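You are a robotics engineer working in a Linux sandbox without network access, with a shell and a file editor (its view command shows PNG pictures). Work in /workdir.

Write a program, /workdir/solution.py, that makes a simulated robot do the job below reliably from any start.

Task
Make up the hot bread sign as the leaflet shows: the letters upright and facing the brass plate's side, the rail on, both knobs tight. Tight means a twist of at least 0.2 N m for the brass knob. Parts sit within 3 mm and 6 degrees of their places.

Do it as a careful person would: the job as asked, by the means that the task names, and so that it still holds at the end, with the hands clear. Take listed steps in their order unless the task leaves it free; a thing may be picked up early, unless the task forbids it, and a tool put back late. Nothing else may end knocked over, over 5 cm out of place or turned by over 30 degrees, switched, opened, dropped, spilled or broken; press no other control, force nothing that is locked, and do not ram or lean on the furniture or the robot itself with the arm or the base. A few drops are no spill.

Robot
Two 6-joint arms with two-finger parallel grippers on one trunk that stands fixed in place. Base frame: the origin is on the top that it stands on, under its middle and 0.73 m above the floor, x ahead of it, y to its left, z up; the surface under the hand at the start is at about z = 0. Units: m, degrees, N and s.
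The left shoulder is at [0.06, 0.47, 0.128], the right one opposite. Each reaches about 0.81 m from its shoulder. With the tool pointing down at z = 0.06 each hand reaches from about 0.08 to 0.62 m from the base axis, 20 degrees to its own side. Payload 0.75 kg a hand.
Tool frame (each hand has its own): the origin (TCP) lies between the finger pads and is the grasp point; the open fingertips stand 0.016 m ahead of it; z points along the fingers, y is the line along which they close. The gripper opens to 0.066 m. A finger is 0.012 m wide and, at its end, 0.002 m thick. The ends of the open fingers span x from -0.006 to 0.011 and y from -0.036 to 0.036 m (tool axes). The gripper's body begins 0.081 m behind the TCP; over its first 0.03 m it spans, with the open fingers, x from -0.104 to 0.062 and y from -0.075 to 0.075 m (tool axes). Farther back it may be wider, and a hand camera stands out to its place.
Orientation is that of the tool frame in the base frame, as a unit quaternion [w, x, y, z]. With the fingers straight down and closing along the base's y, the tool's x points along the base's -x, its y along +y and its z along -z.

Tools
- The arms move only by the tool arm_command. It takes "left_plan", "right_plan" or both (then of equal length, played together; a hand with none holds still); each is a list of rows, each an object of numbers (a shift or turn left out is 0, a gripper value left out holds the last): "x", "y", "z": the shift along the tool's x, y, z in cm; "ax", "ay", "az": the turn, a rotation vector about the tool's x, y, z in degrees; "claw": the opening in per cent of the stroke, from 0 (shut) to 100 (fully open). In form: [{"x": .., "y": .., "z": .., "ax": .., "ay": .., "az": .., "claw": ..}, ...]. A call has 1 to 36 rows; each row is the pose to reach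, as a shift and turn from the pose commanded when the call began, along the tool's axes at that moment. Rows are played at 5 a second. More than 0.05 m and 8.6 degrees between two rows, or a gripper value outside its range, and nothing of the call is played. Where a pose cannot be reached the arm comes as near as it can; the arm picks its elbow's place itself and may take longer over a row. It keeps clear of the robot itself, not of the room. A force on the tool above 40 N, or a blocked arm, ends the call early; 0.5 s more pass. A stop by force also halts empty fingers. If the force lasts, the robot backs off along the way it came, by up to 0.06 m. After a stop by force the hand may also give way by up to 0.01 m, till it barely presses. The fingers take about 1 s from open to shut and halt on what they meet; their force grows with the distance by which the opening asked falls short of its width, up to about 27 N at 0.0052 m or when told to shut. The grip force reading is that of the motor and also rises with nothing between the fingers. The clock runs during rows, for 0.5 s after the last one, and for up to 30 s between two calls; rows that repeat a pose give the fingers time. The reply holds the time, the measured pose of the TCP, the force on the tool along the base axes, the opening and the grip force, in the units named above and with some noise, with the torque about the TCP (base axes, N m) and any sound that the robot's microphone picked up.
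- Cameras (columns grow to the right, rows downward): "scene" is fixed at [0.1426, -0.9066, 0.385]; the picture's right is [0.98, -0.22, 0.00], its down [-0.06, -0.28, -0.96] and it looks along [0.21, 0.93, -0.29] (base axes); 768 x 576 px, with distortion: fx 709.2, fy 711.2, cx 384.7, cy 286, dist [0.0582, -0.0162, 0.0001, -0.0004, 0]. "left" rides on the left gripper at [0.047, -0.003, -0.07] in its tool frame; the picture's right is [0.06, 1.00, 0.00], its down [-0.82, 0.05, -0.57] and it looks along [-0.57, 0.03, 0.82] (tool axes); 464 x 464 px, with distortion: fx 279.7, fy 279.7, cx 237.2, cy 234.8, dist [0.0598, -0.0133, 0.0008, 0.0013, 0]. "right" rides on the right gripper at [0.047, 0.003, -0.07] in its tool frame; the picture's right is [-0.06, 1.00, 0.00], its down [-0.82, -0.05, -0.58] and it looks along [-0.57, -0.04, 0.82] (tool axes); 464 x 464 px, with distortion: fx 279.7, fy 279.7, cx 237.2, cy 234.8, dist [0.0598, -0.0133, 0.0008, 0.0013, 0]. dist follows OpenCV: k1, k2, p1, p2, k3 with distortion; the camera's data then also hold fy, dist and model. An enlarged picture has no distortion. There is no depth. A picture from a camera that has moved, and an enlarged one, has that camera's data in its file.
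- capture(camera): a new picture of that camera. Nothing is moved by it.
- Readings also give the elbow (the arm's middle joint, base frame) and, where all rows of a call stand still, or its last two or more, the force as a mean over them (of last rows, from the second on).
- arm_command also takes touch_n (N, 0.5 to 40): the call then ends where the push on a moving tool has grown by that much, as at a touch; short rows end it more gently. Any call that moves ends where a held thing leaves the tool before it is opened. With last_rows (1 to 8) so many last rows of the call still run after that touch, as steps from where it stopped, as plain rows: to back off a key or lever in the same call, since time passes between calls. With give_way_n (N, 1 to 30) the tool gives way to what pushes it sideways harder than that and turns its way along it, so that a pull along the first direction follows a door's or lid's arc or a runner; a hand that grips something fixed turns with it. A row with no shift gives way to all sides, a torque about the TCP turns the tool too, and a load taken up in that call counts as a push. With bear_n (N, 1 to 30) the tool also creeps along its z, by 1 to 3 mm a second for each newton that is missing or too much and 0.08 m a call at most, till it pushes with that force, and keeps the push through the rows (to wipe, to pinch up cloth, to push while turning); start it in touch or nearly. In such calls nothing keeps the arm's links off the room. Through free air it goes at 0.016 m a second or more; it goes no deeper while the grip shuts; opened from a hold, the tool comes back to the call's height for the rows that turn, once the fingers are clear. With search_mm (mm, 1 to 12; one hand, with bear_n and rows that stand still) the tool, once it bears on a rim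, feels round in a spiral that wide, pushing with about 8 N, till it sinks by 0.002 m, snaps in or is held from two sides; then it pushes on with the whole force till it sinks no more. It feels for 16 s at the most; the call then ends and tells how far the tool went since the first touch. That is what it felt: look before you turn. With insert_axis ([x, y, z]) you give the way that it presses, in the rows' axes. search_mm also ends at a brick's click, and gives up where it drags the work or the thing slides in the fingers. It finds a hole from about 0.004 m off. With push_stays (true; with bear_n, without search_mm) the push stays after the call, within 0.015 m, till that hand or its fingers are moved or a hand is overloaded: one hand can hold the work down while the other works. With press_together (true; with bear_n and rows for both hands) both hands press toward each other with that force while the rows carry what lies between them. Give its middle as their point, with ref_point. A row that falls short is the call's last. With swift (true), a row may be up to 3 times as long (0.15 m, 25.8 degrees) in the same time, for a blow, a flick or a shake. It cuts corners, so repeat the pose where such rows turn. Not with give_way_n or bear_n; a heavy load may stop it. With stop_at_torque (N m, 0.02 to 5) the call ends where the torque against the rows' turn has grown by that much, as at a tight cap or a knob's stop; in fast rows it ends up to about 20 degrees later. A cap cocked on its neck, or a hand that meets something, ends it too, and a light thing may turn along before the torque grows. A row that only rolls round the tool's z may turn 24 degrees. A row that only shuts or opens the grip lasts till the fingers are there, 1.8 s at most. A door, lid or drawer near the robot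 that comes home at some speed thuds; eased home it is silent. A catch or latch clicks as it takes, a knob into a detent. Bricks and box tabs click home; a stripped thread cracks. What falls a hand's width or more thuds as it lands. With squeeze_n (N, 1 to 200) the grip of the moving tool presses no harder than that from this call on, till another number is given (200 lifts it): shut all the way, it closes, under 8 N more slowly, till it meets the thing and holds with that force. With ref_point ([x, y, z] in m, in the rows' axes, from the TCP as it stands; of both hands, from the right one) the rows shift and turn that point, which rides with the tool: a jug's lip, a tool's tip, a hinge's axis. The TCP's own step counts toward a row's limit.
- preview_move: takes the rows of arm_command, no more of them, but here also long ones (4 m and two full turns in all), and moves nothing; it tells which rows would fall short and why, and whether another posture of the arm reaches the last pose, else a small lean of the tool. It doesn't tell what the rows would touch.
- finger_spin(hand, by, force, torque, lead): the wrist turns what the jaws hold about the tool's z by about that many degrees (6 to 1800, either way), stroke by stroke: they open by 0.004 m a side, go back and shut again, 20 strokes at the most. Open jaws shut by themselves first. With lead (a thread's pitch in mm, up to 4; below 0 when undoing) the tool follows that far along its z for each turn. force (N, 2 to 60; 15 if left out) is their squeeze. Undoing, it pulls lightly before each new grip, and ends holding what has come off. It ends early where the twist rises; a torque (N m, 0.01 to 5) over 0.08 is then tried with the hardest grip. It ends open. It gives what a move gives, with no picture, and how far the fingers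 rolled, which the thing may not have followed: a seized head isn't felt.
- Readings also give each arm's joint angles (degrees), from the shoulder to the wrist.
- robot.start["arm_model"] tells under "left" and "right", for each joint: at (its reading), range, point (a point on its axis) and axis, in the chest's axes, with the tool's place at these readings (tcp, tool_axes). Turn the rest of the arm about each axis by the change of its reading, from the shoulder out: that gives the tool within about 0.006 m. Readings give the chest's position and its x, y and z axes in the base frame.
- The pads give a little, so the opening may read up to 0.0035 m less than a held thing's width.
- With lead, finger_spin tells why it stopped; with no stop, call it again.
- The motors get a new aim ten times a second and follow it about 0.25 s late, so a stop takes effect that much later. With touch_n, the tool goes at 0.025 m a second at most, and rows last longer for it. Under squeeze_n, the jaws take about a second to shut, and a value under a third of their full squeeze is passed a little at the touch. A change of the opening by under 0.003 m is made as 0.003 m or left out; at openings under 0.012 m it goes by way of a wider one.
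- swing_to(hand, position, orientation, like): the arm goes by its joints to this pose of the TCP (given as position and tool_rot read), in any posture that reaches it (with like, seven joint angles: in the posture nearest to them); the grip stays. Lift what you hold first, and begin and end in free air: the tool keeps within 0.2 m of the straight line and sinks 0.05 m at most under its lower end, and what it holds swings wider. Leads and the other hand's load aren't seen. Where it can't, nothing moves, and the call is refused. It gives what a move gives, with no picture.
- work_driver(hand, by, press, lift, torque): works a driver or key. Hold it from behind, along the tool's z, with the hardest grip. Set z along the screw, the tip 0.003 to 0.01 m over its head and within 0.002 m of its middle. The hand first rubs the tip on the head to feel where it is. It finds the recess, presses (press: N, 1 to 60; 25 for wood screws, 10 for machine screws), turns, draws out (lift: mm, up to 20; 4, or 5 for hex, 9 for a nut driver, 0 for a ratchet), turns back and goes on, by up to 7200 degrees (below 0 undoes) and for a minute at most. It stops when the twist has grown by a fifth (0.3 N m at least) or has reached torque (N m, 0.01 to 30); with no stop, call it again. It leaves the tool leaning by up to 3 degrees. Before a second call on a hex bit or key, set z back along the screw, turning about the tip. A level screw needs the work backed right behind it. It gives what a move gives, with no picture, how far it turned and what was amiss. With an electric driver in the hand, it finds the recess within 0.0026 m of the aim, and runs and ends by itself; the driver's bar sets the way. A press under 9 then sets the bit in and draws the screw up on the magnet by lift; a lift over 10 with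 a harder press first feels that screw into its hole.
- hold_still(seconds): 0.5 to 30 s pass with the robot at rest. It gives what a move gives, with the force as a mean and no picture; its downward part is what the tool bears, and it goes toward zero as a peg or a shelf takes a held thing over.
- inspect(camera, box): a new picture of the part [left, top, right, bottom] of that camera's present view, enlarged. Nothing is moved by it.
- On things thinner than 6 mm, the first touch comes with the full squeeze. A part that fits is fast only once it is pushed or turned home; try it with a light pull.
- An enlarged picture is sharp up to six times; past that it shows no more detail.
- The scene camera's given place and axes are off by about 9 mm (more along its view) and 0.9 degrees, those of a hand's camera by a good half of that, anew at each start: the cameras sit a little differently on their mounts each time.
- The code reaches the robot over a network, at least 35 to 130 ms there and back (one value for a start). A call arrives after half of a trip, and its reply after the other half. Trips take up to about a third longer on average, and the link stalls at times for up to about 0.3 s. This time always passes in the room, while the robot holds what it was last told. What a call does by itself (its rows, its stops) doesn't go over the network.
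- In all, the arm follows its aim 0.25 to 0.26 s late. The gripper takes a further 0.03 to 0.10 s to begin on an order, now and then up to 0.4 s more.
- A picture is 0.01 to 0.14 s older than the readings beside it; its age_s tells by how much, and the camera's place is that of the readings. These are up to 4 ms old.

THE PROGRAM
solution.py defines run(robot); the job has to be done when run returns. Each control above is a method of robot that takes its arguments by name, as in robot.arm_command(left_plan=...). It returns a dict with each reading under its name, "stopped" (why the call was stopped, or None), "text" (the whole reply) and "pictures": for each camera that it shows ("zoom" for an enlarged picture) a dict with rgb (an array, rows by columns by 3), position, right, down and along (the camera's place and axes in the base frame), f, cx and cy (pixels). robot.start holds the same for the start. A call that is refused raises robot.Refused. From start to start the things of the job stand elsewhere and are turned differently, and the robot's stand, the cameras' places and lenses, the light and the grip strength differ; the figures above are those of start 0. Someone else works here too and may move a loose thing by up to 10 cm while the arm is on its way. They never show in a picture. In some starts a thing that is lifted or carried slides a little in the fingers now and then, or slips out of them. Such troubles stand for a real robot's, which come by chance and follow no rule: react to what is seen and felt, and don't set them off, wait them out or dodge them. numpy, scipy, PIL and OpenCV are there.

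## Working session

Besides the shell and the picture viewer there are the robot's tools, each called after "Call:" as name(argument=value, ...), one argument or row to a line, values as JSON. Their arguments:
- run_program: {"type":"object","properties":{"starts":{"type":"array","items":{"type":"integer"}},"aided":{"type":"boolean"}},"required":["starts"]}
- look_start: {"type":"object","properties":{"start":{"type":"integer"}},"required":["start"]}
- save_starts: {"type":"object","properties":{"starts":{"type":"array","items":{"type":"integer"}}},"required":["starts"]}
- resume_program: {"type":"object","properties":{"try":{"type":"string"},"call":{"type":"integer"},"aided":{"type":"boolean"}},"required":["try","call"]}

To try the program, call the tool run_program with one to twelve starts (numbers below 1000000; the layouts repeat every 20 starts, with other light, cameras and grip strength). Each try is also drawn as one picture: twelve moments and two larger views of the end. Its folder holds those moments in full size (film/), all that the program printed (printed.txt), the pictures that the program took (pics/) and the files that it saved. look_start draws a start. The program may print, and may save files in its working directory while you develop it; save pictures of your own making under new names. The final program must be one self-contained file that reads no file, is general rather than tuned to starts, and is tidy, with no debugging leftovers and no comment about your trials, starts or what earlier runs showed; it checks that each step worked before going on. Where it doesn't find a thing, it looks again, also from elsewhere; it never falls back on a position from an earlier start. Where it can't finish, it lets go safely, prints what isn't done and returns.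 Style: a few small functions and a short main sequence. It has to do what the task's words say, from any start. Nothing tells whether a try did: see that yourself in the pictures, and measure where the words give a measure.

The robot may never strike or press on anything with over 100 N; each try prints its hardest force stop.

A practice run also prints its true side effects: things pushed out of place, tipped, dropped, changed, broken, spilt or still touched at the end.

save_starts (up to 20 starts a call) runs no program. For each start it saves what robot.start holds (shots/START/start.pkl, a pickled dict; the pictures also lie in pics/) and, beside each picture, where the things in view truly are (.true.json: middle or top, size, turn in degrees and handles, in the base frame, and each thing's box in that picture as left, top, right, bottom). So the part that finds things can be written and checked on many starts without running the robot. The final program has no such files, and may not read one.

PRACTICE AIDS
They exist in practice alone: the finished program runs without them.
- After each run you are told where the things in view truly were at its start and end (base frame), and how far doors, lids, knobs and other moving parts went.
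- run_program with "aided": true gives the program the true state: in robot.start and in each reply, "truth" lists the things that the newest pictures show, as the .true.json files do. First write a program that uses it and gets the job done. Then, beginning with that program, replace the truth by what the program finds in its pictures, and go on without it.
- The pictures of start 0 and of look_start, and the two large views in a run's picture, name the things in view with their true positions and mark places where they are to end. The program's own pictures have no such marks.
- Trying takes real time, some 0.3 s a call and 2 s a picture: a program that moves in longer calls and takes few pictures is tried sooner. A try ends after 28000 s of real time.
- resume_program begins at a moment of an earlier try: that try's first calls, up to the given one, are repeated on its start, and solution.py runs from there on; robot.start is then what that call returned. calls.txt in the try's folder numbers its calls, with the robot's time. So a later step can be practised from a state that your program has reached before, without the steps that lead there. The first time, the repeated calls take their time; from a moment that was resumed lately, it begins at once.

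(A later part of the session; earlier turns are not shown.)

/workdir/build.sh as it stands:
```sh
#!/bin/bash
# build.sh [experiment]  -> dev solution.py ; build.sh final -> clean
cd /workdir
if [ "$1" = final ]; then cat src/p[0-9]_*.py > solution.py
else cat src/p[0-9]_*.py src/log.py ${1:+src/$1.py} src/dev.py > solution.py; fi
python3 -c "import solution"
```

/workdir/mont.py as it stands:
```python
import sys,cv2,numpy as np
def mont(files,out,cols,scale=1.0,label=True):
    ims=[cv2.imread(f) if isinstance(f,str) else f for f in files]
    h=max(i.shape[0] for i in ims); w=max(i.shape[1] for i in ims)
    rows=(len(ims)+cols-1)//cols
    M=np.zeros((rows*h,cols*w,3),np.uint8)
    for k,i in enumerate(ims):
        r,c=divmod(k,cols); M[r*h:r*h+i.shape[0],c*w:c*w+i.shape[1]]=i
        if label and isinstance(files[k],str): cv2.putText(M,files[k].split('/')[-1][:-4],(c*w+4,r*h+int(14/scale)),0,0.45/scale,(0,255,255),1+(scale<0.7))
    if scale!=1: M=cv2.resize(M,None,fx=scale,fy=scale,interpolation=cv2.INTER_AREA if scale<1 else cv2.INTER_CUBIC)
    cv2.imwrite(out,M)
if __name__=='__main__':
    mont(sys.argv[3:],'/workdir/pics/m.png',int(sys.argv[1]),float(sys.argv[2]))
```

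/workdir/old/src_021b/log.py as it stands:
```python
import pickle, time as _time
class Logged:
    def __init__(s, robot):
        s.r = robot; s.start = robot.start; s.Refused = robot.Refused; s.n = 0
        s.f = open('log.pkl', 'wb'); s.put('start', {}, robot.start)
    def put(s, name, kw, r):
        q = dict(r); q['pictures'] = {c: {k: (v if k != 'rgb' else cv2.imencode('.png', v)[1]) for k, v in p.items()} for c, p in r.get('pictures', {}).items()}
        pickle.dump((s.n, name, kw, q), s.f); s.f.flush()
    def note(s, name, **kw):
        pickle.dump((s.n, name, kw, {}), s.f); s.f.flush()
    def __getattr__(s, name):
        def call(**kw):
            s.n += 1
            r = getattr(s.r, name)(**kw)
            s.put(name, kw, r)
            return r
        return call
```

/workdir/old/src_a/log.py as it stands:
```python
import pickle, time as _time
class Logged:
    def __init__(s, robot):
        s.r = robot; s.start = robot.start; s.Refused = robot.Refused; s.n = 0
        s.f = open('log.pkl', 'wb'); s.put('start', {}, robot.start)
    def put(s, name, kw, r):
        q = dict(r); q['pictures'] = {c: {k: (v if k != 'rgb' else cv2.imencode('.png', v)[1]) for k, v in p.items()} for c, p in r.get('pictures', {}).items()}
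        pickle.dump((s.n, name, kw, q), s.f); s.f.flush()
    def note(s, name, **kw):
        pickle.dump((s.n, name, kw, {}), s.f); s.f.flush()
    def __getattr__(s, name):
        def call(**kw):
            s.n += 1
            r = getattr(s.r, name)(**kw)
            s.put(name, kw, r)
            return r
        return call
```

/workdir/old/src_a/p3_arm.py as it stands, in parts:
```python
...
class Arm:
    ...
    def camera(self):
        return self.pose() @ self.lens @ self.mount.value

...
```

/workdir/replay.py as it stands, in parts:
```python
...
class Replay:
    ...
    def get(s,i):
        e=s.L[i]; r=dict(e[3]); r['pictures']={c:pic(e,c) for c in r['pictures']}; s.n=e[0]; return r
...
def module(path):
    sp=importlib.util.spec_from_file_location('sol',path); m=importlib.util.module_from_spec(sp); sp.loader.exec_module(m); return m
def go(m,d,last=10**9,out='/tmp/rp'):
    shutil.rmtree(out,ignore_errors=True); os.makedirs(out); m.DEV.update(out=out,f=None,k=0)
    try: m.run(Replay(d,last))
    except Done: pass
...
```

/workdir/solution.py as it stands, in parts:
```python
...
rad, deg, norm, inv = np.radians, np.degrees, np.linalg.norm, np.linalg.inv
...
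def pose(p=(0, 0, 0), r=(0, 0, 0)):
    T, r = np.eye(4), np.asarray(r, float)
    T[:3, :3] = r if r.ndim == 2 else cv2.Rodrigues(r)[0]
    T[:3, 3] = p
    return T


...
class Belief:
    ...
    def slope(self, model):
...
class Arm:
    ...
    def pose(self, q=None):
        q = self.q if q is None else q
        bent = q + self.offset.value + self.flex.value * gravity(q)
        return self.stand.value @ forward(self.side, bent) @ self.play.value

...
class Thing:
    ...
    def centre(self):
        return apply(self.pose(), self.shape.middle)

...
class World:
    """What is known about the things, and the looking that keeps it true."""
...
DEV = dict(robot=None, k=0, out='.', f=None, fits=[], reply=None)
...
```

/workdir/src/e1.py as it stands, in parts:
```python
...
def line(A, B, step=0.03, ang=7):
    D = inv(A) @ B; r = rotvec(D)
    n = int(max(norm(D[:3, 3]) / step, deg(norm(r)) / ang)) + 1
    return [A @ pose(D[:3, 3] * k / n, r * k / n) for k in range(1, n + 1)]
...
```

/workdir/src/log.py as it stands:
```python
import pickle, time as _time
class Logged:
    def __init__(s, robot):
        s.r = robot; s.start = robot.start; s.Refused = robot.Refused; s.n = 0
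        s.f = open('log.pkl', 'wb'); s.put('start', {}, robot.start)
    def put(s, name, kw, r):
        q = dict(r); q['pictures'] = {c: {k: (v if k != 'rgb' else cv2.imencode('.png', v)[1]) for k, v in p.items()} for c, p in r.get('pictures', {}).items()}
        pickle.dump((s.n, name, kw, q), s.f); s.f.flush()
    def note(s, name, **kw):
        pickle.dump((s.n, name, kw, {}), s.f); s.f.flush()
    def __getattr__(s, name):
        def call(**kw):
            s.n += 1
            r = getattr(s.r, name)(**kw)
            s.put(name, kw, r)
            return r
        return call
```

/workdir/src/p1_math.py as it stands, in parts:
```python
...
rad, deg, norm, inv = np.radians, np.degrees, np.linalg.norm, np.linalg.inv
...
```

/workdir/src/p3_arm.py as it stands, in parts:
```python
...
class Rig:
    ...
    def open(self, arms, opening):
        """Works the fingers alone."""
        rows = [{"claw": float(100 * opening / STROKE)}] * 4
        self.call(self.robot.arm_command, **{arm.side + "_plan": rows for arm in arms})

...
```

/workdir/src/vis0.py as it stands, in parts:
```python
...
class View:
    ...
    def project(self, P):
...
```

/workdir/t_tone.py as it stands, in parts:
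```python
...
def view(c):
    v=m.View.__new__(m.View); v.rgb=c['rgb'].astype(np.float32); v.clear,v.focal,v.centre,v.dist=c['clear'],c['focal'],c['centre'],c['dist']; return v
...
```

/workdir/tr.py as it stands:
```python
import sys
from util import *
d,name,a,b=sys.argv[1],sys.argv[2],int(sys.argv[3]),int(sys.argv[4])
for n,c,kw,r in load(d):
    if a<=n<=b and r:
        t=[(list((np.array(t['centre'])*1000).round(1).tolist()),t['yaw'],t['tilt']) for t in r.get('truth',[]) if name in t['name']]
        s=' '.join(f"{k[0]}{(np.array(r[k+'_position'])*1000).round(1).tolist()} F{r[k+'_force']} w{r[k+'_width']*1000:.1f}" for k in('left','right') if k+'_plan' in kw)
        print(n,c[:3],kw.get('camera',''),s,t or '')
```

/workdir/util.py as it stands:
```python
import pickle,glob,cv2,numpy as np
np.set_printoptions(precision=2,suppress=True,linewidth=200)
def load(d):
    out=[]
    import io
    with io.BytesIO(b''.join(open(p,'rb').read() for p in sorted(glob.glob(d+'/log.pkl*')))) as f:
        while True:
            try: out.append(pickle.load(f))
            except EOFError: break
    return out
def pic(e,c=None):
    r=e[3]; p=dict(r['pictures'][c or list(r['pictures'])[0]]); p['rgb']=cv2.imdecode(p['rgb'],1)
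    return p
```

```bash
cd /workdir && export OMP_NUM_THREADS=1 OPENBLAS_NUM_THREADS=1; sed -i "s/if k+'_plan' in kw)/if k+'_plan' in kw and k+'_position' in r)/" tr.py; python3 tr.py runs/033_start152 "tile N" 683 760 | cut -c1-200
```

```text
683 arm  l[272.0, 390.1, 72.5] F[10.5, 1.2, 2.0] w26.4 
684 arm  l[271.9, 390.4, 72.4] F[-1.2, -1.8, 0.7] w7.7 
685 arm  l[273.6, 391.0, 98.1] F[1.8, 0.2, -9.7] w7.7 
686 arm  l[275.6, 391.9, 136.0] F[1.1, -2.2, -10.0] w7.7 
687 cap left  
688 arm  l[276.9, 392.1, 191.3] F[1.6, -1.5, -8.7] w7.7 
689 arm  l[264.7, -84.1, 180.7] F[-4.2, 12.4, -1.9] w7.7 
690 swi   
691 arm  l[271.8, -102.1, 125.5] F[0.9, -4.7, 7.1] w7.7 
692 cap left  
693 cap left  
694 arm  l[271.3, -105.0, 84.3] F[-8.8, 27.1, -5.8] w7.7 
695 cap left  
696 arm  l[271.4, -104.3, 77.9] F[0.8, -2.6, 4.9] w7.7 
697 arm  l[271.9, -105.8, 83.7] F[0.2, 0.9, -5.9] w7.7 
698 arm  l[271.2, -104.3, 75.4] F[5.7, -14.7, 1.3] w7.7 
699 arm  l[270.3, -104.3, 79.1] F[-2.4, 6.8, -5.0] w7.7 
700 arm  l[271.4, -106.2, 82.3] F[-1.3, 3.3, -8.1] w7.7 
701 arm  l[271.6, -104.8, 73.3] F[-0.4, -0.5, 5.9] w7.7 
702 arm  l[271.4, -107.1, 71.6] F[2.6, -5.8, 12.2] w7.7 
703 arm  l[270.6, -105.6, 64.9] F[-3.0, 8.2, -6.5] w25.7 
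704 arm  l[272.6, -95.0, 102.3] F[-2.3, 2.5, -7.8] w25.7 
705 cap left  
706 pre   
707 pre   
708 arm  l[261.7, -69.4, 178.1] F[-1.0, 1.5, -8.4] w25.7 
709 arm  l[266.1, 438.1, 193.9] F[9.6, -3.4, 3.2] w25.7 
710 swi   
711 cap left  
712 arm  l[265.2, 439.2, 111.4] F[1.4, 0.5, 8.3] w25.7 
713 cap left  
714 arm  l[264.7, 438.7, 74.9] F[0.2, -1.1, 8.2] w25.7 
715 arm  l[264.7, 438.8, 74.6] F[1.9, 0.6, 0.1] w8.1 
716 arm  l[266.0, 439.5, 101.0] F[2.0, -1.0, -10.1] w8.1 
717 arm  l[266.0, 439.8, 136.8] F[1.0, -2.5, -9.0] w8.1 
718 cap left  
719 arm  l[265.7, 440.2, 193.9] F[1.2, 1.0, -9.3] w8.1 
720 arm  l[102.0, -11.0, 190.5] F[-1.5, 20.7, -8.8] w8.1 
721 swi   
722 arm  l[102.0, -9.6, 103.8] F[-0.1, -4.2, 6.0] w8.1 
723 cap left  
724 arm  l[102.0, -7.6, 60.3] F[-0.6, -2.7, 5.3] w8.1 
725 cap left  
726 arm  l[99.8, -8.6, 49.8] F[0.5, -3.8, 5.7] w8.1 
727 arm  l[101.2, -7.9, 47.6] F[0.2, -9.5, -7.3] w8.1 
728 arm  l[100.9, -8.4, 46.3] F[-0.1, -4.0, 10.8] w8.1 
729 arm  l[101.0, -8.6, 46.3] F[0.4, -4.9, -4.1] w8.1 
730 arm  l[101.3, -8.9, 46.3] F[-0.5, -5.0, -3.2] w13.0 
731 arm  l[101.3, -8.8, 46.3] F[-0.1, 4.2, -4.1] w26.0 
732 arm  l[102.2, -8.5, 87.4] F[0.9, 2.1, -8.6] w26.0 
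733 cap left  
734 arm  l[103.2, -7.9, 192.8] F[0.5, 6.9, -7.8] w26.0 
735 arm  l[259.8, 492.1, 298.8] F[9.1, -0.9, 6.6] w26.0 
736 swi   
737 arm  r[106.7, 0.3, 194.0] F[-1.0, -23.1, -9.4] w25.7 
738 swi   
739 cap right  
740 arm  r[108.8, 0.5, 84.4] F[0.3, 4.5, 7.3] w25.7 
741 cap right  
742 arm  r[107.2, -0.6, 50.0] F[0.2, 3.7, 6.6] w25.7 
743 arm  r[107.3, -0.8, 49.5] F[0.3, -3.7, 0.5] w8.1 
744 arm  r[107.8, -0.7, 74.4] F[0.2, -1.5, -10.3] w8.1 
745 arm  r[108.2, -0.2, 109.2] F[-0.4, -1.9, -9.6] w8.1 
746 cap right  
747 arm  r[108.8, 2.6, 198.7] F[-0.8, -11.0, -10.5] w8.1 
748 arm  r[283.1, -127.4, 193.6] F[9.5, 18.0, 5.9] w8.1 
749 swi   
750 arm  r[283.3, -127.3, 133.2] F[1.7, 3.5, 7.6] w8.1 
751 cap right  
752 cap right  
753 arm  r[284.8, -124.1, 105.7] F[1.8, 1.8, 37.9] w8.1 
754 arm  r[284.9, -123.3, 105.8] F[-0.1, -1.8, 31.1] w8.1 
755 cap right  
756 arm  r[284.3, -122.4, 103.0] F[-4.4, -9.0, -4.7] w7.7 
757 swi   
758 arm  l[259.2, 493.5, 298.9] F[-2.0, 1.3, -3.5] w36.0 
759 arm  l[259.4, 492.4, 347.4] F[-7.3, -0.1, -12.1] w36.0 r[282.6, -125.4, 153.7] F[0.1, -1.7, -10.3] w7.7 
760 arm  r[282.2, -125.4, 194.0] F[-0.6, 0.3, -9.7] w7.7 
```

```bash
cd /workdir && export OMP_NUM_THREADS=1 OPENBLAS_NUM_THREADS=1; cat > tr2.py <<'E'
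import sys
from util import *
d,a,b=sys.argv[1],int(sys.argv[2]),int(sys.argv[3]); c0=np.array([float(x) for x in sys.argv[4:6]])/1000; R=float(sys.argv[6])/1000
for n,c,kw,r in load(d):
    if a<=n<=b and r:
        t=[(t['name'],list((np.array(t['centre'])*1000).round(1).tolist()),t.get('yaw'),t.get('tilt')) for t in r.get('truth',[]) if 'centre' in t and np.linalg.norm(np.array(t['centre'][:2])-c0)<R]
        print(n,c[:3],kw.get('camera',''),t or '')
E
python3 tr2.py runs/033_start152 690 760 278 -100 45 | cut -c1-260; python3 mont.py 3 0.5 runs/033_start152/f693.jpg runs/033_start152/f695.jpg runs/033_start152/f705.jpg runs/033_start152/f751.jpg runs/033_start152/f755.jpg runs/033_start152/f763.jpg
```

```text
690 swi  [('letter n tile', [269.0, -72.0, 162.0], -89.0, 0)]
691 arm  [('letter n tile', [276.0, -91.0, 107.0], -89.0, 0)]
692 cap left [('letter n tile', [276.0, -91.0, 106.0], -89.0, 0)]
693 cap left [('letter n tile', [276.0, -91.0, 106.0], -89.0, 0)]
694 arm  [('letter n tile', [276.0, -91.0, 66.0], -90.0, 6)]
695 cap left [('letter n tile', [276.0, -91.0, 66.0], -90.0, 6)]
696 arm  [('letter n tile', [276.0, -91.0, 60.0], -90.0, 6)]
697 arm  [('letter n tile', [277.0, -92.0, 65.0], -91.0, 6)]
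698 arm  [('letter n tile', [276.0, -91.0, 57.0], -90.0, 6)]
699 arm  [('letter n tile', [275.0, -91.0, 61.0], -90.0, 6)]
700 arm  [('letter n tile', [276.0, -92.0, 64.0], -90.0, 6)]
701 arm  [('letter n tile', [276.0, -91.0, 55.0], -90.0, 7)]
702 arm  [('letter n tile', [276.0, -93.0, 54.0], -90.0, 10)]
703 arm  [('letter n tile', [279.0, -103.0, 44.0], -3.0, 90)]
704 arm  [('letter n tile', [279.0, -103.0, 44.0], -3.0, 90)]
705 cap left [('letter n tile', [279.0, -103.0, 44.0], -3.0, 90)]
706 pre  [('letter n tile', [279.0, -103.0, 44.0], -3.0, 90)]
707 pre  [('letter n tile', [279.0, -103.0, 44.0], -3.0, 90)]
708 arm  [('letter n tile', [279.0, -103.0, 44.0], -3.0, 90)]
709 arm  [('letter n tile', [279.0, -103.0, 44.0], -3.0, 90)]
710 swi  [('letter n tile', [279.0, -103.0, 44.0], -3.0, 90)]
711 cap left [('letter n tile', [279.0, -103.0, 44.0], -3.0, 90)]
712 arm  [('letter n tile', [279.0, -103.0, 44.0], -3.0, 90)]
713 cap left [('letter n tile', [279.0, -103.0, 44.0], -3.0, 90)]
714 arm  [('letter n tile', [279.0, -103.0, 44.0], -3.0, 90)]
715 arm  [('letter n tile', [279.0, -103.0, 44.0], -3.0, 90)]
716 arm  [('letter n tile', [279.0, -103.0, 44.0], -3.0, 90)]
717 arm  [('letter n tile', [279.0, -103.0, 44.0], -3.0, 90)]
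718 cap left [('letter n tile', [279.0, -103.0, 44.0], -3.0, 90)]
719 arm  [('letter n tile', [279.0, -103.0, 44.0], -3.0, 90)]
720 arm  [('letter n tile', [279.0, -103.0, 44.0], -3.0, 90)]
721 swi  [('letter n tile', [279.0, -103.0, 44.0], -3.0, 90)]
722 arm  [('letter n tile', [279.0, -103.0, 44.0], -3.0, 90)]
723 cap left [('letter n tile', [279.0, -103.0, 44.0], -3.0, 90)]
724 arm  [('letter n tile', [279.0, -103.0, 44.0], -3.0, 90)]
725 cap left [('letter n tile', [279.0, -103.0, 44.0], -3.0, 90)]
726 arm  [('letter n tile', [279.0, -103.0, 44.0], -3.0, 90)]
727 arm  [('letter n tile', [279.0, -103.0, 44.0], -3.0, 90)]
728 arm  [('letter n tile', [279.0, -103.0, 44.0], -3.0, 90)]
729 arm  [('letter n tile', [279.0, -103.0, 44.0], -3.0, 90)]
730 arm  [('letter n tile', [279.0, -103.0, 44.0], -3.0, 90)]
731 arm  [('letter n tile', [279.0, -103.0, 44.0], -3.0, 90)]
732 arm  [('letter n tile', [279.0, -103.0, 44.0], -3.0, 90)]
733 cap left [('letter n tile', [279.0, -103.0, 44.0], -3.0, 90)]
734 arm  [('letter n tile', [279.0, -103.0, 44.0], -3.0, 90)]
735 arm  [('letter n tile', [279.0, -103.0, 44.0], -3.0, 90)]
736 swi  [('letter n tile', [279.0, -103.0, 44.0], -3.0, 90)]
737 arm  [('letter n tile', [279.0, -103.0, 44.0], -3.0, 90)]
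738 swi  [('letter n tile', [279.0, -103.0, 44.0], -3.0, 90)]
739 cap right [('letter n tile', [279.0, -103.0, 44.0], -3.0, 90)]
740 arm  [('letter n tile', [279.0, -103.0, 44.0], -3.0, 90)]
741 cap right [('letter n tile', [279.0, -103.0, 44.0], -3.0, 90)]
742 arm  [('letter n tile', [279.0, -103.0, 44.0], -3.0, 90)]
743 arm  [('letter n tile', [279.0, -103.0, 44.0], -3.0, 90)]
744 arm  [('letter n tile', [279.0, -103.0, 44.0], -3.0, 90)]
745 arm  [('letter n tile', [279.0, -103.0, 44.0], -3.0, 90)]
746 cap right [('letter n tile', [279.0, -103.0, 44.0], -3.0, 90)]
747 arm  [('letter n tile', [279.0, -103.0, 44.0], -3.0, 90)]
748 arm  [('letter t tile', [277.0, -125.0, 174.0], -90.0, 0), ('letter n tile', [279.0, -103.0, 44.0], -3.0, 90)]
749 swi  [('letter t tile', [278.0, -126.0, 174.0], -90.0, 0), ('letter n tile', [279.0, -103.0, 44.0], -3.0, 90)]
750 arm  [('letter t tile', [278.0, -125.0, 113.0], -90.0, 0), ('letter n tile', [279.0, -103.0, 44.0], -3.0, 90)]
751 cap right [('letter t tile', [278.0, -125.0, 113.0], -90.0, 0), ('letter n tile', [279.0, -103.0, 44.0], -3.0, 90)]
752 cap right [('letter t tile', [278.0, -126.0, 112.0], -90.0, 0), ('letter n tile', [279.0, -103.0, 44.0], -3.0, 90)]
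753 arm  [('letter t tile', [280.0, -122.0, 89.0], -90.0, 1), ('letter n tile', [281.0, -100.0, 44.0], 167.0, 90)]
754 arm  [('letter t tile', [281.0, -122.0, 89.0], -90.0, 0), ('letter n tile', [281.0, -100.0, 44.0], 159.0, 90)]
755 cap right [('letter t tile', [281.0, -121.0, 89.0], -90.0, 0), ('letter n tile', [281.0, -100.0, 44.0], 156.0, 90)]
756 arm  [('letter t tile', [281.0, -121.0, 89.0], -90.0, 3), ('letter n tile', [282.0, -100.0, 44.0], 144.0, 90)]
757 swi  [('letter t tile', [281.0, -121.0, 89.0], -90.0, 3), ('letter n tile', [282.0, -100.0, 44.0], 178.0, 90)]
758 arm  [('letter t tile', [281.0, -121.0, 89.0], -90.0, 3), ('letter n tile', [282.0, -100.0, 44.0], 178.0, 90)]
759 arm  [('letter t tile', [278.0, -124.0, 140.0], -90.0, 3), ('letter n tile', [282.0, -100.0, 44.0], 178.0, 90)]
760 arm  [('letter t tile', [278.0, -124.0, 180.0], -90.0, 4), ('letter n tile', [282.0, -100.0, 44.0], 178.0, 90)]
```

View /workdir/pics/m.png

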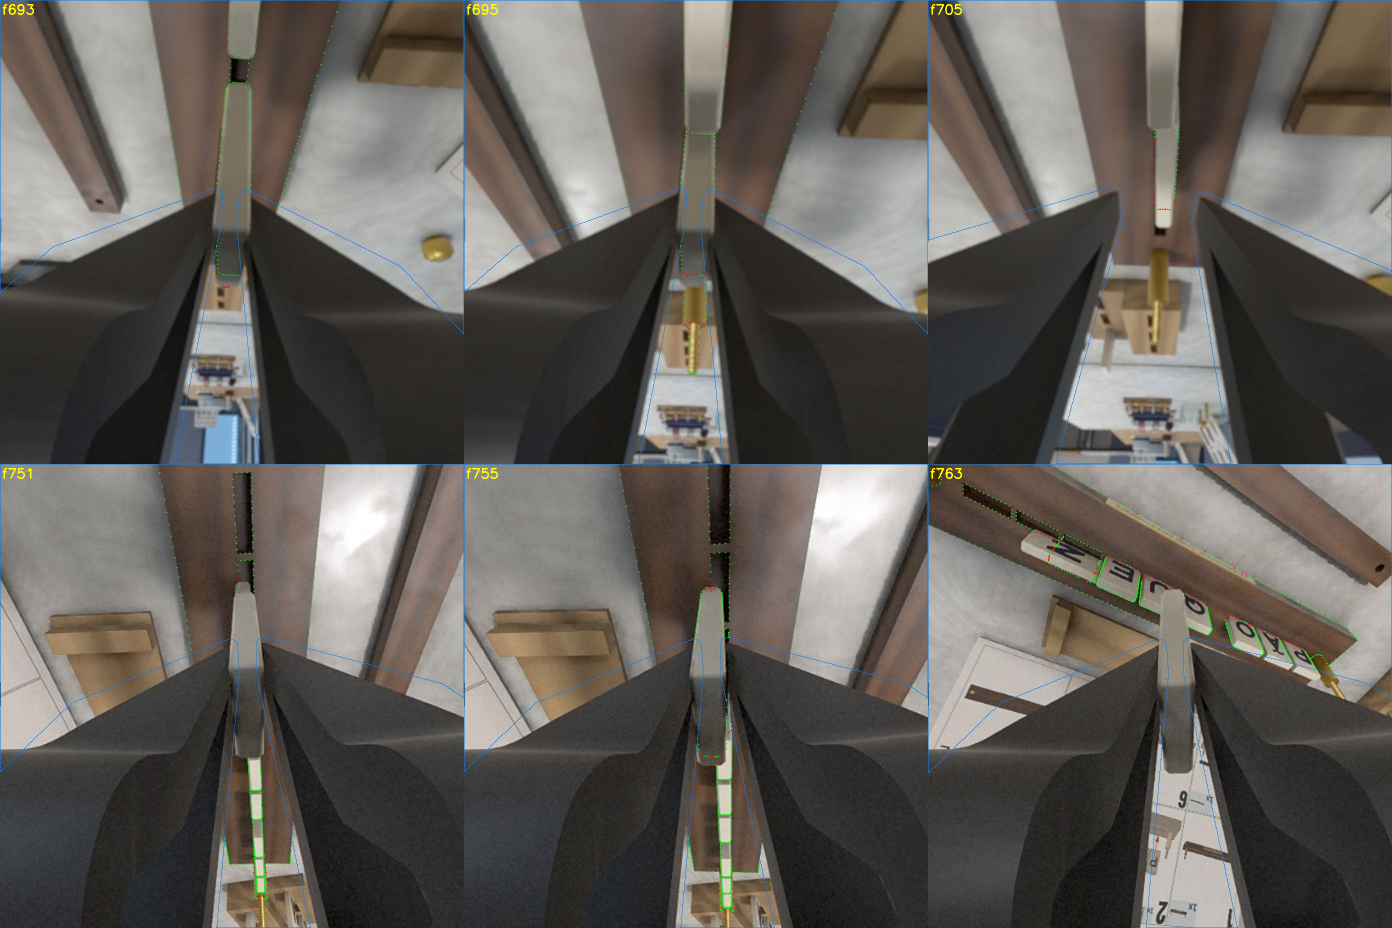

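```bash
cd /workdir && cat > wide.py <<'E'
import glob,re,sys,numpy as np
num=r'-?\d+\.?\d*'
zs=[];n=0
for f in sorted(sum([glob.glob(f'runs/{r}_*/dev.txt') for r in sys.argv[1:]],[])):
    for l in open(f):
        if ' tile ' in l and (' sees ' in l or 'MISSES' in l):
            p=[float(x) for x in re.findall(num,l.split('->')[1])]
            if abs(abs(p[3])-180)<20 and p[2]>35:
                n+=1
                d=[float(x) for x in re.findall(num,l.split(' d[')[1].split('->')[0])] if ' d[' in l else None
                if d is None or abs(d[4])>2 or np.linalg.norm(d[:3])>2: print(f[5:17],l.strip())
        if 'let go at' in l:
            p=[float(x) for x in re.findall(num,l.split('let go at')[1])]
            if abs(p[1])<3 and 10<p[2]<30: zs.append(p[2])
print(n,len(zs),np.histogram(zs,np.arange(13,22.1,.5)))
E
python3 wide.py 030 033
```

```text
030_start102 335 l sees tile 0.97/63 d[2.3 0.4 -0.2] [0.3 -2.2 0.1] -> [1. -0.8 51.7] [-179.7 1.9 -0.1]
030_start105 185 r sees tile 0.59/64 0.99/73 d[-0.4 0.1 -2.3] [-0.7 -0.5 -2. ] -> [-2.4 -0.5 51.2] [179.9 0.5 1.4]
030_start105 442 l sees tile 0.41/62 0.94/74 d[-1.3 0.6 -3.4] [-0.1 2.5 0.5] -> [-1.6 0.5 53.6] [179.9 -1.8 179.7]
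030_start114 129 r sees tile 0.44/66 0.97/71 d[3.9 1.2 -6.6] [1.7 -5.7 -0.4] -> [2.8 -1.9 56.3] [-178.3 5.4 0.7]
030_start114 214 l sees tile 0.96/71 d[-2.4 -0.2 -0.3] [-0.1 2.5 0.5] -> [1.6 0.4 49.8] [179.8 -2.6 179.5]
030_start114 331 l sees tile 0.68/70 1.00/71 d[-4.7 0.9 -2.5] [1.4 7.9 1.3] -> [10.5 0.8 49.7] [-179. -16.4 177.9]
030_start114 722 r sees tile 0.82/62 0.94/62 d[1.5 0.5 -2.5] [0.5 -1.7 0.2] -> [1.2 0.1 51.6] [179. 1.8 0. ]
030_start115 120 r sees tile 0.39/63 0.99/75 d[2.2 1.7 -4.4] [2.5 -4. -1.6] -> [0.5 -2. 55.7] [-177.9 3.8 1.8]
030_start115 122 r sees tile 0.35/58 1.00/59 d[1.6 -1.6 -3.5] [-1.4 -1.4 1.4] -> [2.3 -0.4 59.1] [-179.4 5.2 0.4]
030_start115 175 r sees tile 0.76/63 0.91/66 d[-0.5 0.6 -2. ] [0.7 0. -1.6] -> [-1.1 -0.9 51.1] [-179.7 0.7 2. ]
030_start122 282 l sees tile 0.95/73 d[2.3 0.5 -0.4] [0.8 -2.3 0.3] -> [0.6 -0.7 51.9] [-179.7 2.3 -0.4]
030_start122 310 l sees tile 0.71/76 0.97/77 d[3.1 1.5 -5.4] [2. -3.4 -0.2] -> [2.2 -1.6 56.4] [-178.5 3.4 0.3]
030_start125 599 l sees tile 0.69/72 0.98/72 d[-1.1 -0. -3.1] [0.1 3.7 -0.1] -> [-0.1 0.4 53.3] [179.9 -3.5 -179.8]
030_start152 579 l sees tile 0.81/74 0.97/74 d[-0.4 -0.2 -1. ] [-0.4 -2.3 0.9] -> [14.8 -0.1 50.2] [179.1 14. -1. ]
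030_start161 198 l sees tile 0.93/68 d[1.7 -0.1 1.4] [-0.7 -0.2 0.5] -> [-2.3 -0.1 50.6] [179.3 0.2 179.5]
030_start161 397 l sees tile 0.92/70 d[-1.9 0.7 0.7] [0.1 1.4 -0.1] -> [23.3 0.7 45.3] [-179.9 -23.4 -179.9]
030_start167 419 l sees tile 0.91/69 d[-1.9 0.3 -0.9] [0.5 1.8 -0. ] -> [0.6 0.9 51.2] [-179.5 -1.6 -179.8]
030_start167 455 l sees tile 0.72/73 0.90/77 d[1.8 0.3 -4.9] [-0.4 -0.4 0.5] -> [15.2 0.8 53.4] [179.4 -12. 179.6]
033_start152 464 r sees tile 0.94/78 d[2.4 -0.2 -2.9] [-1. 0.1 -0.4] -> [0.7 0.2 52.9] [179. -0.1 0.5]
033_start152 693 l sees tile 0.75/72 0.92/74 d[2.9 0.4 -3.7] [0. -5.9 1.6] -> [20.7 0.9 51. ] [-179.2 -16.1 178. ]
033_start168 113 r sees tile 0.71/73 0.96/73 d[1.6 0.3 -2.3] [0.4 -2.6 -0.1] -> [0.9 -1.1 52.2] [-179.4 2.7 0.2]
033_start168 135 l sees tile 0.92/67 d[1.6 1. 1.2] [0.3 -1. -0.2] -> [-2.5 1. 49.7] [-179.7 1. -179.8]
033_start168 226 r sees tile 0.67/71 0.95/72 d[1.9 0.9 -3.8] [1.2 -3.3 -0.8] -> [-0. -1.4 53.6] [-179. 3.2 0.8]
033_start168 370 l sees tile 0.97/67 d[-1.9 0.3 -0.6] [0.6 1.8 -0.1] -> [0.5 0.8 50.2] [-179.6 -1.8 180. ]
033_start168 426 l sees tile 0.73/47 0.86/52 d[0.5 1.2 -2.3] [0.7 -0.6 2.9] -> [14.6 1.3 51.2] [-179.5 -10.5 177.7]
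033_start168 488 l sees tile 0.86/61 d[-2.2 -0.1 0.7] [-0.1 2. 0.3] -> [18.9 0.9 49. ] [-179.1 -13.7 176.6]
033_start168 527 l sees tile 0.69/81 0.85/78 d[-2.6 0.5 1.1] [1.7 1.3 0.1] -> [21.8 1.1 47. ] [-177.5 -15.5 176.3]
033_start169 170 r sees tile 0.84/75 1.00/76 d[-0.7 0.1 -1. ] [-0.2 3.1 -0.5] -> [15.9 -0.5 49.5] [179.6 9.9 -0.1]
033_start169 223 r sees tile 0.94/73 d[2.7 -0.3 1. ] [-0.4 -2.7 -0.1] -> [20.1 0.3 45.7] [178.5 15.3 -0.7]
033_start170 477 r sees tile 0.70/70 0.96/74 d[-0. 0.5 -8.2] [-0.1 0.5 -1. ] -> [-2.8 -1.3 59. ] [-179.6 -0.8 1. ]
033_start171 188 r sees tile 0.59/62 0.80/64 d[-1.2 0.2 -2.9] [0.3 0.3 -0.9] -> [-2.3 -0.4 51.1] [179.6 0.5 1.4]
033_start178 361 l sees tile 0.91/73 d[2.2 0.4 -1.1] [0.1 -2.1 0.6] -> [21.3 0.4 48.5] [-179.7 -19.9 179.4]
033_start178 367 l sees tile 0.73/72 0.89/74 d[2.2 0.3 -0.6] [0.6 -5.5 -0.2] -> [19.5 0.7 49.8] [-179.1 -14.5 179.7]
033_start178 426 r sees tile 0.70/63 0.94/64 d[1.7 -0.5 -1.3] [0. 0.2 0.2] -> [-0.3 -0.2 49. ] [-179.8 0.7 -0.1]
033_start178 460 l sees tile 0.63/72 0.94/70 d[-1.7 0.8 -1.3] [1. 1.8 -0. ] -> [-0.2 0.9 51. ] [-179.5 -1.3 -179.9]
033_start179 485 r sees tile 0.98/71 d[0.1 0.4 2.3] [-0.2 -0.9 -0.1] -> [-1.3 -0.4 48.9] [179.8 0.9 0.1]
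1019 209 (array([ 0,  0,  0,  5, 20, 50, 77, 34, 14,  5,  1,  1,  0,  1,  0,  1,  0,
        0]), array([13. , 13.5, 14. , 14.5, 15. , 15.5, 16. , 16.5, 17. , 17.5, 18. ,
       18.5, 19. , 19.5, 20. , 20.5, 21. , 21.5, 22. ]))
```

```bash
cd /workdir && export OMP_NUM_THREADS=1 OPENBLAS_NUM_THREADS=1; cat ins.py | head -30; cat util.py; cat replay.py; cat t_rb.py
```

```text
import sys,re,glob
for d in sorted(sum((glob.glob(f'runs/{g}*') for g in sys.argv[2:]),[])):
    cur=None
    for l in open(d+'/dev.txt'):
        w=l.split()
        if w[1]=='ROUTE': cur=[d.split('start')[1],w[0],w[3] if w[2]=='tile' else w[2],re.search(r"\{'(\w)",l)[1]] if 'stops 0' in l else None; n=0; hand=''
        elif cur and w[1]=='PUSH':
            m=re.search(r'array\(\[(.*?)\]\)',l)[1]; v=[float(x) for x in m.split(',')]; n+=1; cur.append(f"({v[0]:.1f} {v[1]:.1f} {v[2]:.1f})")
        elif cur and len(w)>3 and w[2]=='sees' and w[3] in('tile','knob'): hand=l.split('->')[1].strip()
        elif cur and w[1]=='let':
            if n>=int(sys.argv[1]): print(*cur,'\n     end',' '.join(w[4:11]),'hand',hand)
            cur=None
import pickle,glob,cv2,numpy as np
np.set_printoptions(precision=2,suppress=True,linewidth=200)
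def load(d):
    out=[]
    import io
    with io.BytesIO(b''.join(open(p,'rb').read() for p in sorted(glob.glob(d+'/log.pkl*')))) as f:
        while True:
            try: out.append(pickle.load(f))
            except EOFError: break
    return out
def pic(e,c=None):
    r=e[3]; p=dict(r['pictures'][c or list(r['pictures'])[0]]); p['rgb']=cv2.imdecode(p['rgb'],1)
    return p
import sys,os,shutil,importlib.util
from util import *
class Done(BaseException): pass
class Replay:
    replay=True
    class Refused(Exception): pass
    def __init__(s,d,last=10**9):
        s.L=[e for e in load(d) if e[3]]; s.i=0; s.n=0; s.start=s.get(0); s.last=last
    def get(s,i):
        e=s.L[i]; r=dict(e[3]); r['pictures']={c:pic(e,c) for c in r['pictures']}; s.n=e[0]; return r
    def note(s,*a,**k): pass
    def __getattr__(s,name):
        def call(**kw):
            if s.i+1>=len(s.L) or s.n>=s.last: raise Done
            if name in('capture','inspect'):
                s.i+=1
                while s.L[s.i][1]!=name:
                    s.i+=1
                    if s.i>=len(s.L): raise Done
                if s.L[s.i][2]['camera']!=kw['camera']: print('diverged at',s.n); raise Done
            elif s.L[s.i+1][1]==name: s.i+=1
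            else: return s.get(max(i for i in range(s.i+1) if 'left_width' in s.L[i][3]))
            return s.get(s.i)
        return call
def module(path):
    sp=importlib.util.spec_from_file_location('sol',path); m=importlib.util.module_from_spec(sp); sp.loader.exec_module(m); return m
def go(m,d,last=10**9,out='/tmp/rp'):
    shutil.rmtree(out,ignore_errors=True); os.makedirs(out); m.DEV.update(out=out,f=None,k=0)
    try: m.run(Replay(d,last))
    except Done: pass
if __name__=='__main__':
    go(module('/workdir/solution.py'),sys.argv[1],int(sys.argv[2]) if len(sys.argv)>2 else 10**9)
from replay import *
m=module('solution.py'); rv=m.review
m.review=lambda w,t,tr: rv(w,t,isinstance(t.holder,m.Thing))
st=m.Rig.stay
m.Rig.stay=lambda s,arms,push=(0,0,0),**k: None if push==(0,0,4) else st(s,arms,push,**k)
d=sys.argv[1]; go(m,'runs/030_start'+d,int(sys.argv[2]),'/tmp/rp'+d)
```

```bash
cd /workdir && export OMP_NUM_THREADS=1 OPENBLAS_NUM_THREADS=1; ./build.sh; cp solution.py old/sol033.py; cat > t_held.py <<'E'
from replay import *
m=module('old/sol033.py'); out=[]
_s=m.World.sees
def sees(w,view,thing):
    held=isinstance(thing,m.Tile) and thing.holder is view.arm
    if held:
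        model=lambda: m.inv(view.camera())@thing.pose()
        J=w.belief.slope(model); prior=model(); cov=J@w.belief.cov@J.T+1e-12*np.eye(6); g0=thing.place.value.copy()
    r=_s(w,view,thing)
    if held:
        c=thing.centre(); tr=[t for t in m.DEV['reply'].get('truth',[]) if 'tile' in t['name']]
        t=min(tr,key=lambda t:np.linalg.norm(np.array(t['centre'])-c)) if tr else None
        out.append(dict(n=view.n,rgb=cv2.imencode('.png',view.rgb.astype(np.uint8))[1],clear=np.packbits(view.clear),focal=view.focal,centre=view.centre,dist=view.dist,prior=prior,cov=cov,T=model(),g0=g0,g=thing.place.value.copy(),pose=thing.pose(),truth=t,side=view.arm.side,ok=r))
    return r
m.World.sees=sees
d=sys.argv[1]; go(m,'runs/033_start'+d,10**9,'/tmp/rp'+d)
os.makedirs('held',exist_ok=True); pickle.dump(out,open(f'held/{d}.pkl','wb')); print(d,len(out))
E
time (echo 123 152 164 168 169 170 171 173 176 177 178 179 | xargs -n1 -P2 timeout 550 python3 t_held.py)
```

```text
Setback: the left camera does not see the base
diverged at 44
152 0
123 36
Setback: the knob is no longer where it was
164 31
169 43
Setback: the tile does not go in
Setback: the knob is no longer where it was
168 54
171 41
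Setback: the tile is no longer where it was
170 50
Setback: the knob is no longer where it was
173 41
Setback: the knob is no longer where it was
176 33
Setback: the tile does not go in
Setback: the arm fell short: stopped in row 22 (right hand): the force on the tool passed its limit at 40 N (the readings are from after the stop) (hand on the other arm); the commanded pose is now the measured one
Setback: the arm fell short: stopped in row 5 (right hand): the force on the tool passed its limit at 46 N (the readings are from after the stop) (hand on the other arm); the commanded pose is now the measured one
177 53
179 41
Setback: the arm fell short: stopped in row 5 (left hand): the held thing left the tool; the commanded pose is now the measured one
178 42
real	6m27.185s
user	12m20.013s
sys	0m2.161s
```

```bash
cd /workdir && export OMP_NUM_THREADS=1 OPENBLAS_NUM_THREADS=1; grep -n TROUBLE runs/033_start152/dev.txt | head -3; sed -e "s/^d=sys.argv\[1\]; go/f1=m.Rig.follow\nm.Rig.follow=lambda s,*a,**k: (m._follow if m.DEV['robot'].n<5 else f1)(s,*a,**k)\nd=sys.argv[1]; go/" t_held.py > t_held2.py; python3 t_held2.py 152; cat > t_held3.py <<'E'
from util import *
for f in sorted(glob.glob('held/*.pkl')):
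    H=pickle.load(open(f,'rb')); s=[]
    for h in H:
        est=np.degrees(np.arccos(h['pose'][2,2]))
        if h['truth'] and abs(est-h['truth']['tilt'])>1.6: s.append(f"{h['n']}:{est:.1f}/{h['truth']['tilt']}(x{h['g'][0,3]*1000:.0f})")
    print(f,len(H),*s)
E
python3 t_held3.py
```

```text
1:6 TROUBLE the arm fell short: None
2:11 TROUBLE the arm fell short: None
112:236 TROUBLE the tile is no longer where it was
Setback: the arm fell short: None
Setback: the tile is no longer where it was
Setback: the tile is no longer where it was
Setback: the fingers do not hold the tile
Setback: the arm fell short: stopped in row 4 (right hand): the force on the tool passed its limit at 41 N (the readings are from after the stop); the commanded pose is now the measured one
Setback: the knob is no longer where it was
152 55
held/123.pkl 36 440:1.0/3(x15) 442:0.4/2(x15)
held/152.pkl 55 331:84.4/90(x-9) 337:89.6/95(x-9) 339:89.6/95(x-9) 693:5.9/0(x21) 695:0.2/6(x21) 767:0.3/3(x0) 769:0.4/3(x0)
held/164.pkl 31
held/168.pkl 54 424:1.2/3(x15) 430:0.3/2(x15) 466:0.2/2(x16) 471:0.6/3(x17) 481:0.6/5(x17) 488:2.0/6(x19) 498:0.3/6(x20) 508:0.5/7(x20) 527:2.2/7(x22) 529:0.4/6(x22)
held/169.pkl 43 170:3.2/1(x16) 172:0.1/2(x16) 205:0.4/2(x17) 215:1.3/4(x18) 223:2.9/7(x20) 450:2.0/0(x-1) 504:0.4/2(x-2)
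held/170.pkl 50 477:0.2/4(x-3) 479:0.4/4(x-3)
held/171.pkl 41
held/173.pkl 41 276:2.0/0(x-2)
held/176.pkl 33
held/177.pkl 53
held/178.pkl 42 426:0.1/2(x-0)
held/179.pkl 41 370:0.7/3(x21)
```

```bash
cd /workdir && export OMP_NUM_THREADS=1 OPENBLAS_NUM_THREADS=1; cat > t_held4.py <<'E'
from replay import *
m=module('old/sol033.py')
def view(h):
    v=m.View.__new__(m.View); v.rgb=cv2.imdecode(h['rgb'],1).astype(np.float32); v.clear=np.unpackbits(h['clear']).reshape(464,464); v.focal,v.centre,v.dist=h['focal'],h['centre'],h['dist']; return v
def strip(h,label,T=None):
    v=view(h); T=h['T'] if T is None else T; s=np.sign(m.inv(T)[0,3])
    P=v.project(T,np.array([(16*s,0,1.2),(16*s,0,56.8),(14.8*s,0,58),(-14.8*s,0,58)])/1000)
    im=cv2.resize(v.rgb[:320,212:262,::-1].astype(np.uint8),None,fx=3,fy=3,interpolation=cv2.INTER_CUBIC)
    for u,w in P: cv2.line(im,(0,int(w*3+1)),(25,int(w*3+1)),(0,255,0))
    cv2.putText(im,label,(2,14),0,.45,(0,255,255)); return im
if __name__=='__main__':
    ims=[]
    for a in sys.argv[1:]:
        d,n=a.split(':'); H=pickle.load(open(f'held/{d}.pkl','rb'))
        h=min(H,key=lambda h:abs(h['n']-int(n))); ims.append(strip(h,f"{d}:{h['n']} {np.degrees(np.arccos(h['pose'][2,2])):.0f}/{h['truth']['tilt']}"))
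    cv2.imwrite('pics/m.png',np.hstack(ims))
E
python3 t_held4.py 152:687 152:693 152:695 168:424 168:481 168:508 170:477 169:223 179:370 160:1 2>&1 | tail -1;  python3 t_held4.py 152:687 152:693 152:695 168:424 168:481 168:508 170:477 169:223 179:370 164:200 176:300 177:300
```

```text
FileNotFoundError: [Errno 2] No such file or directory: 'held/160.pkl'
```

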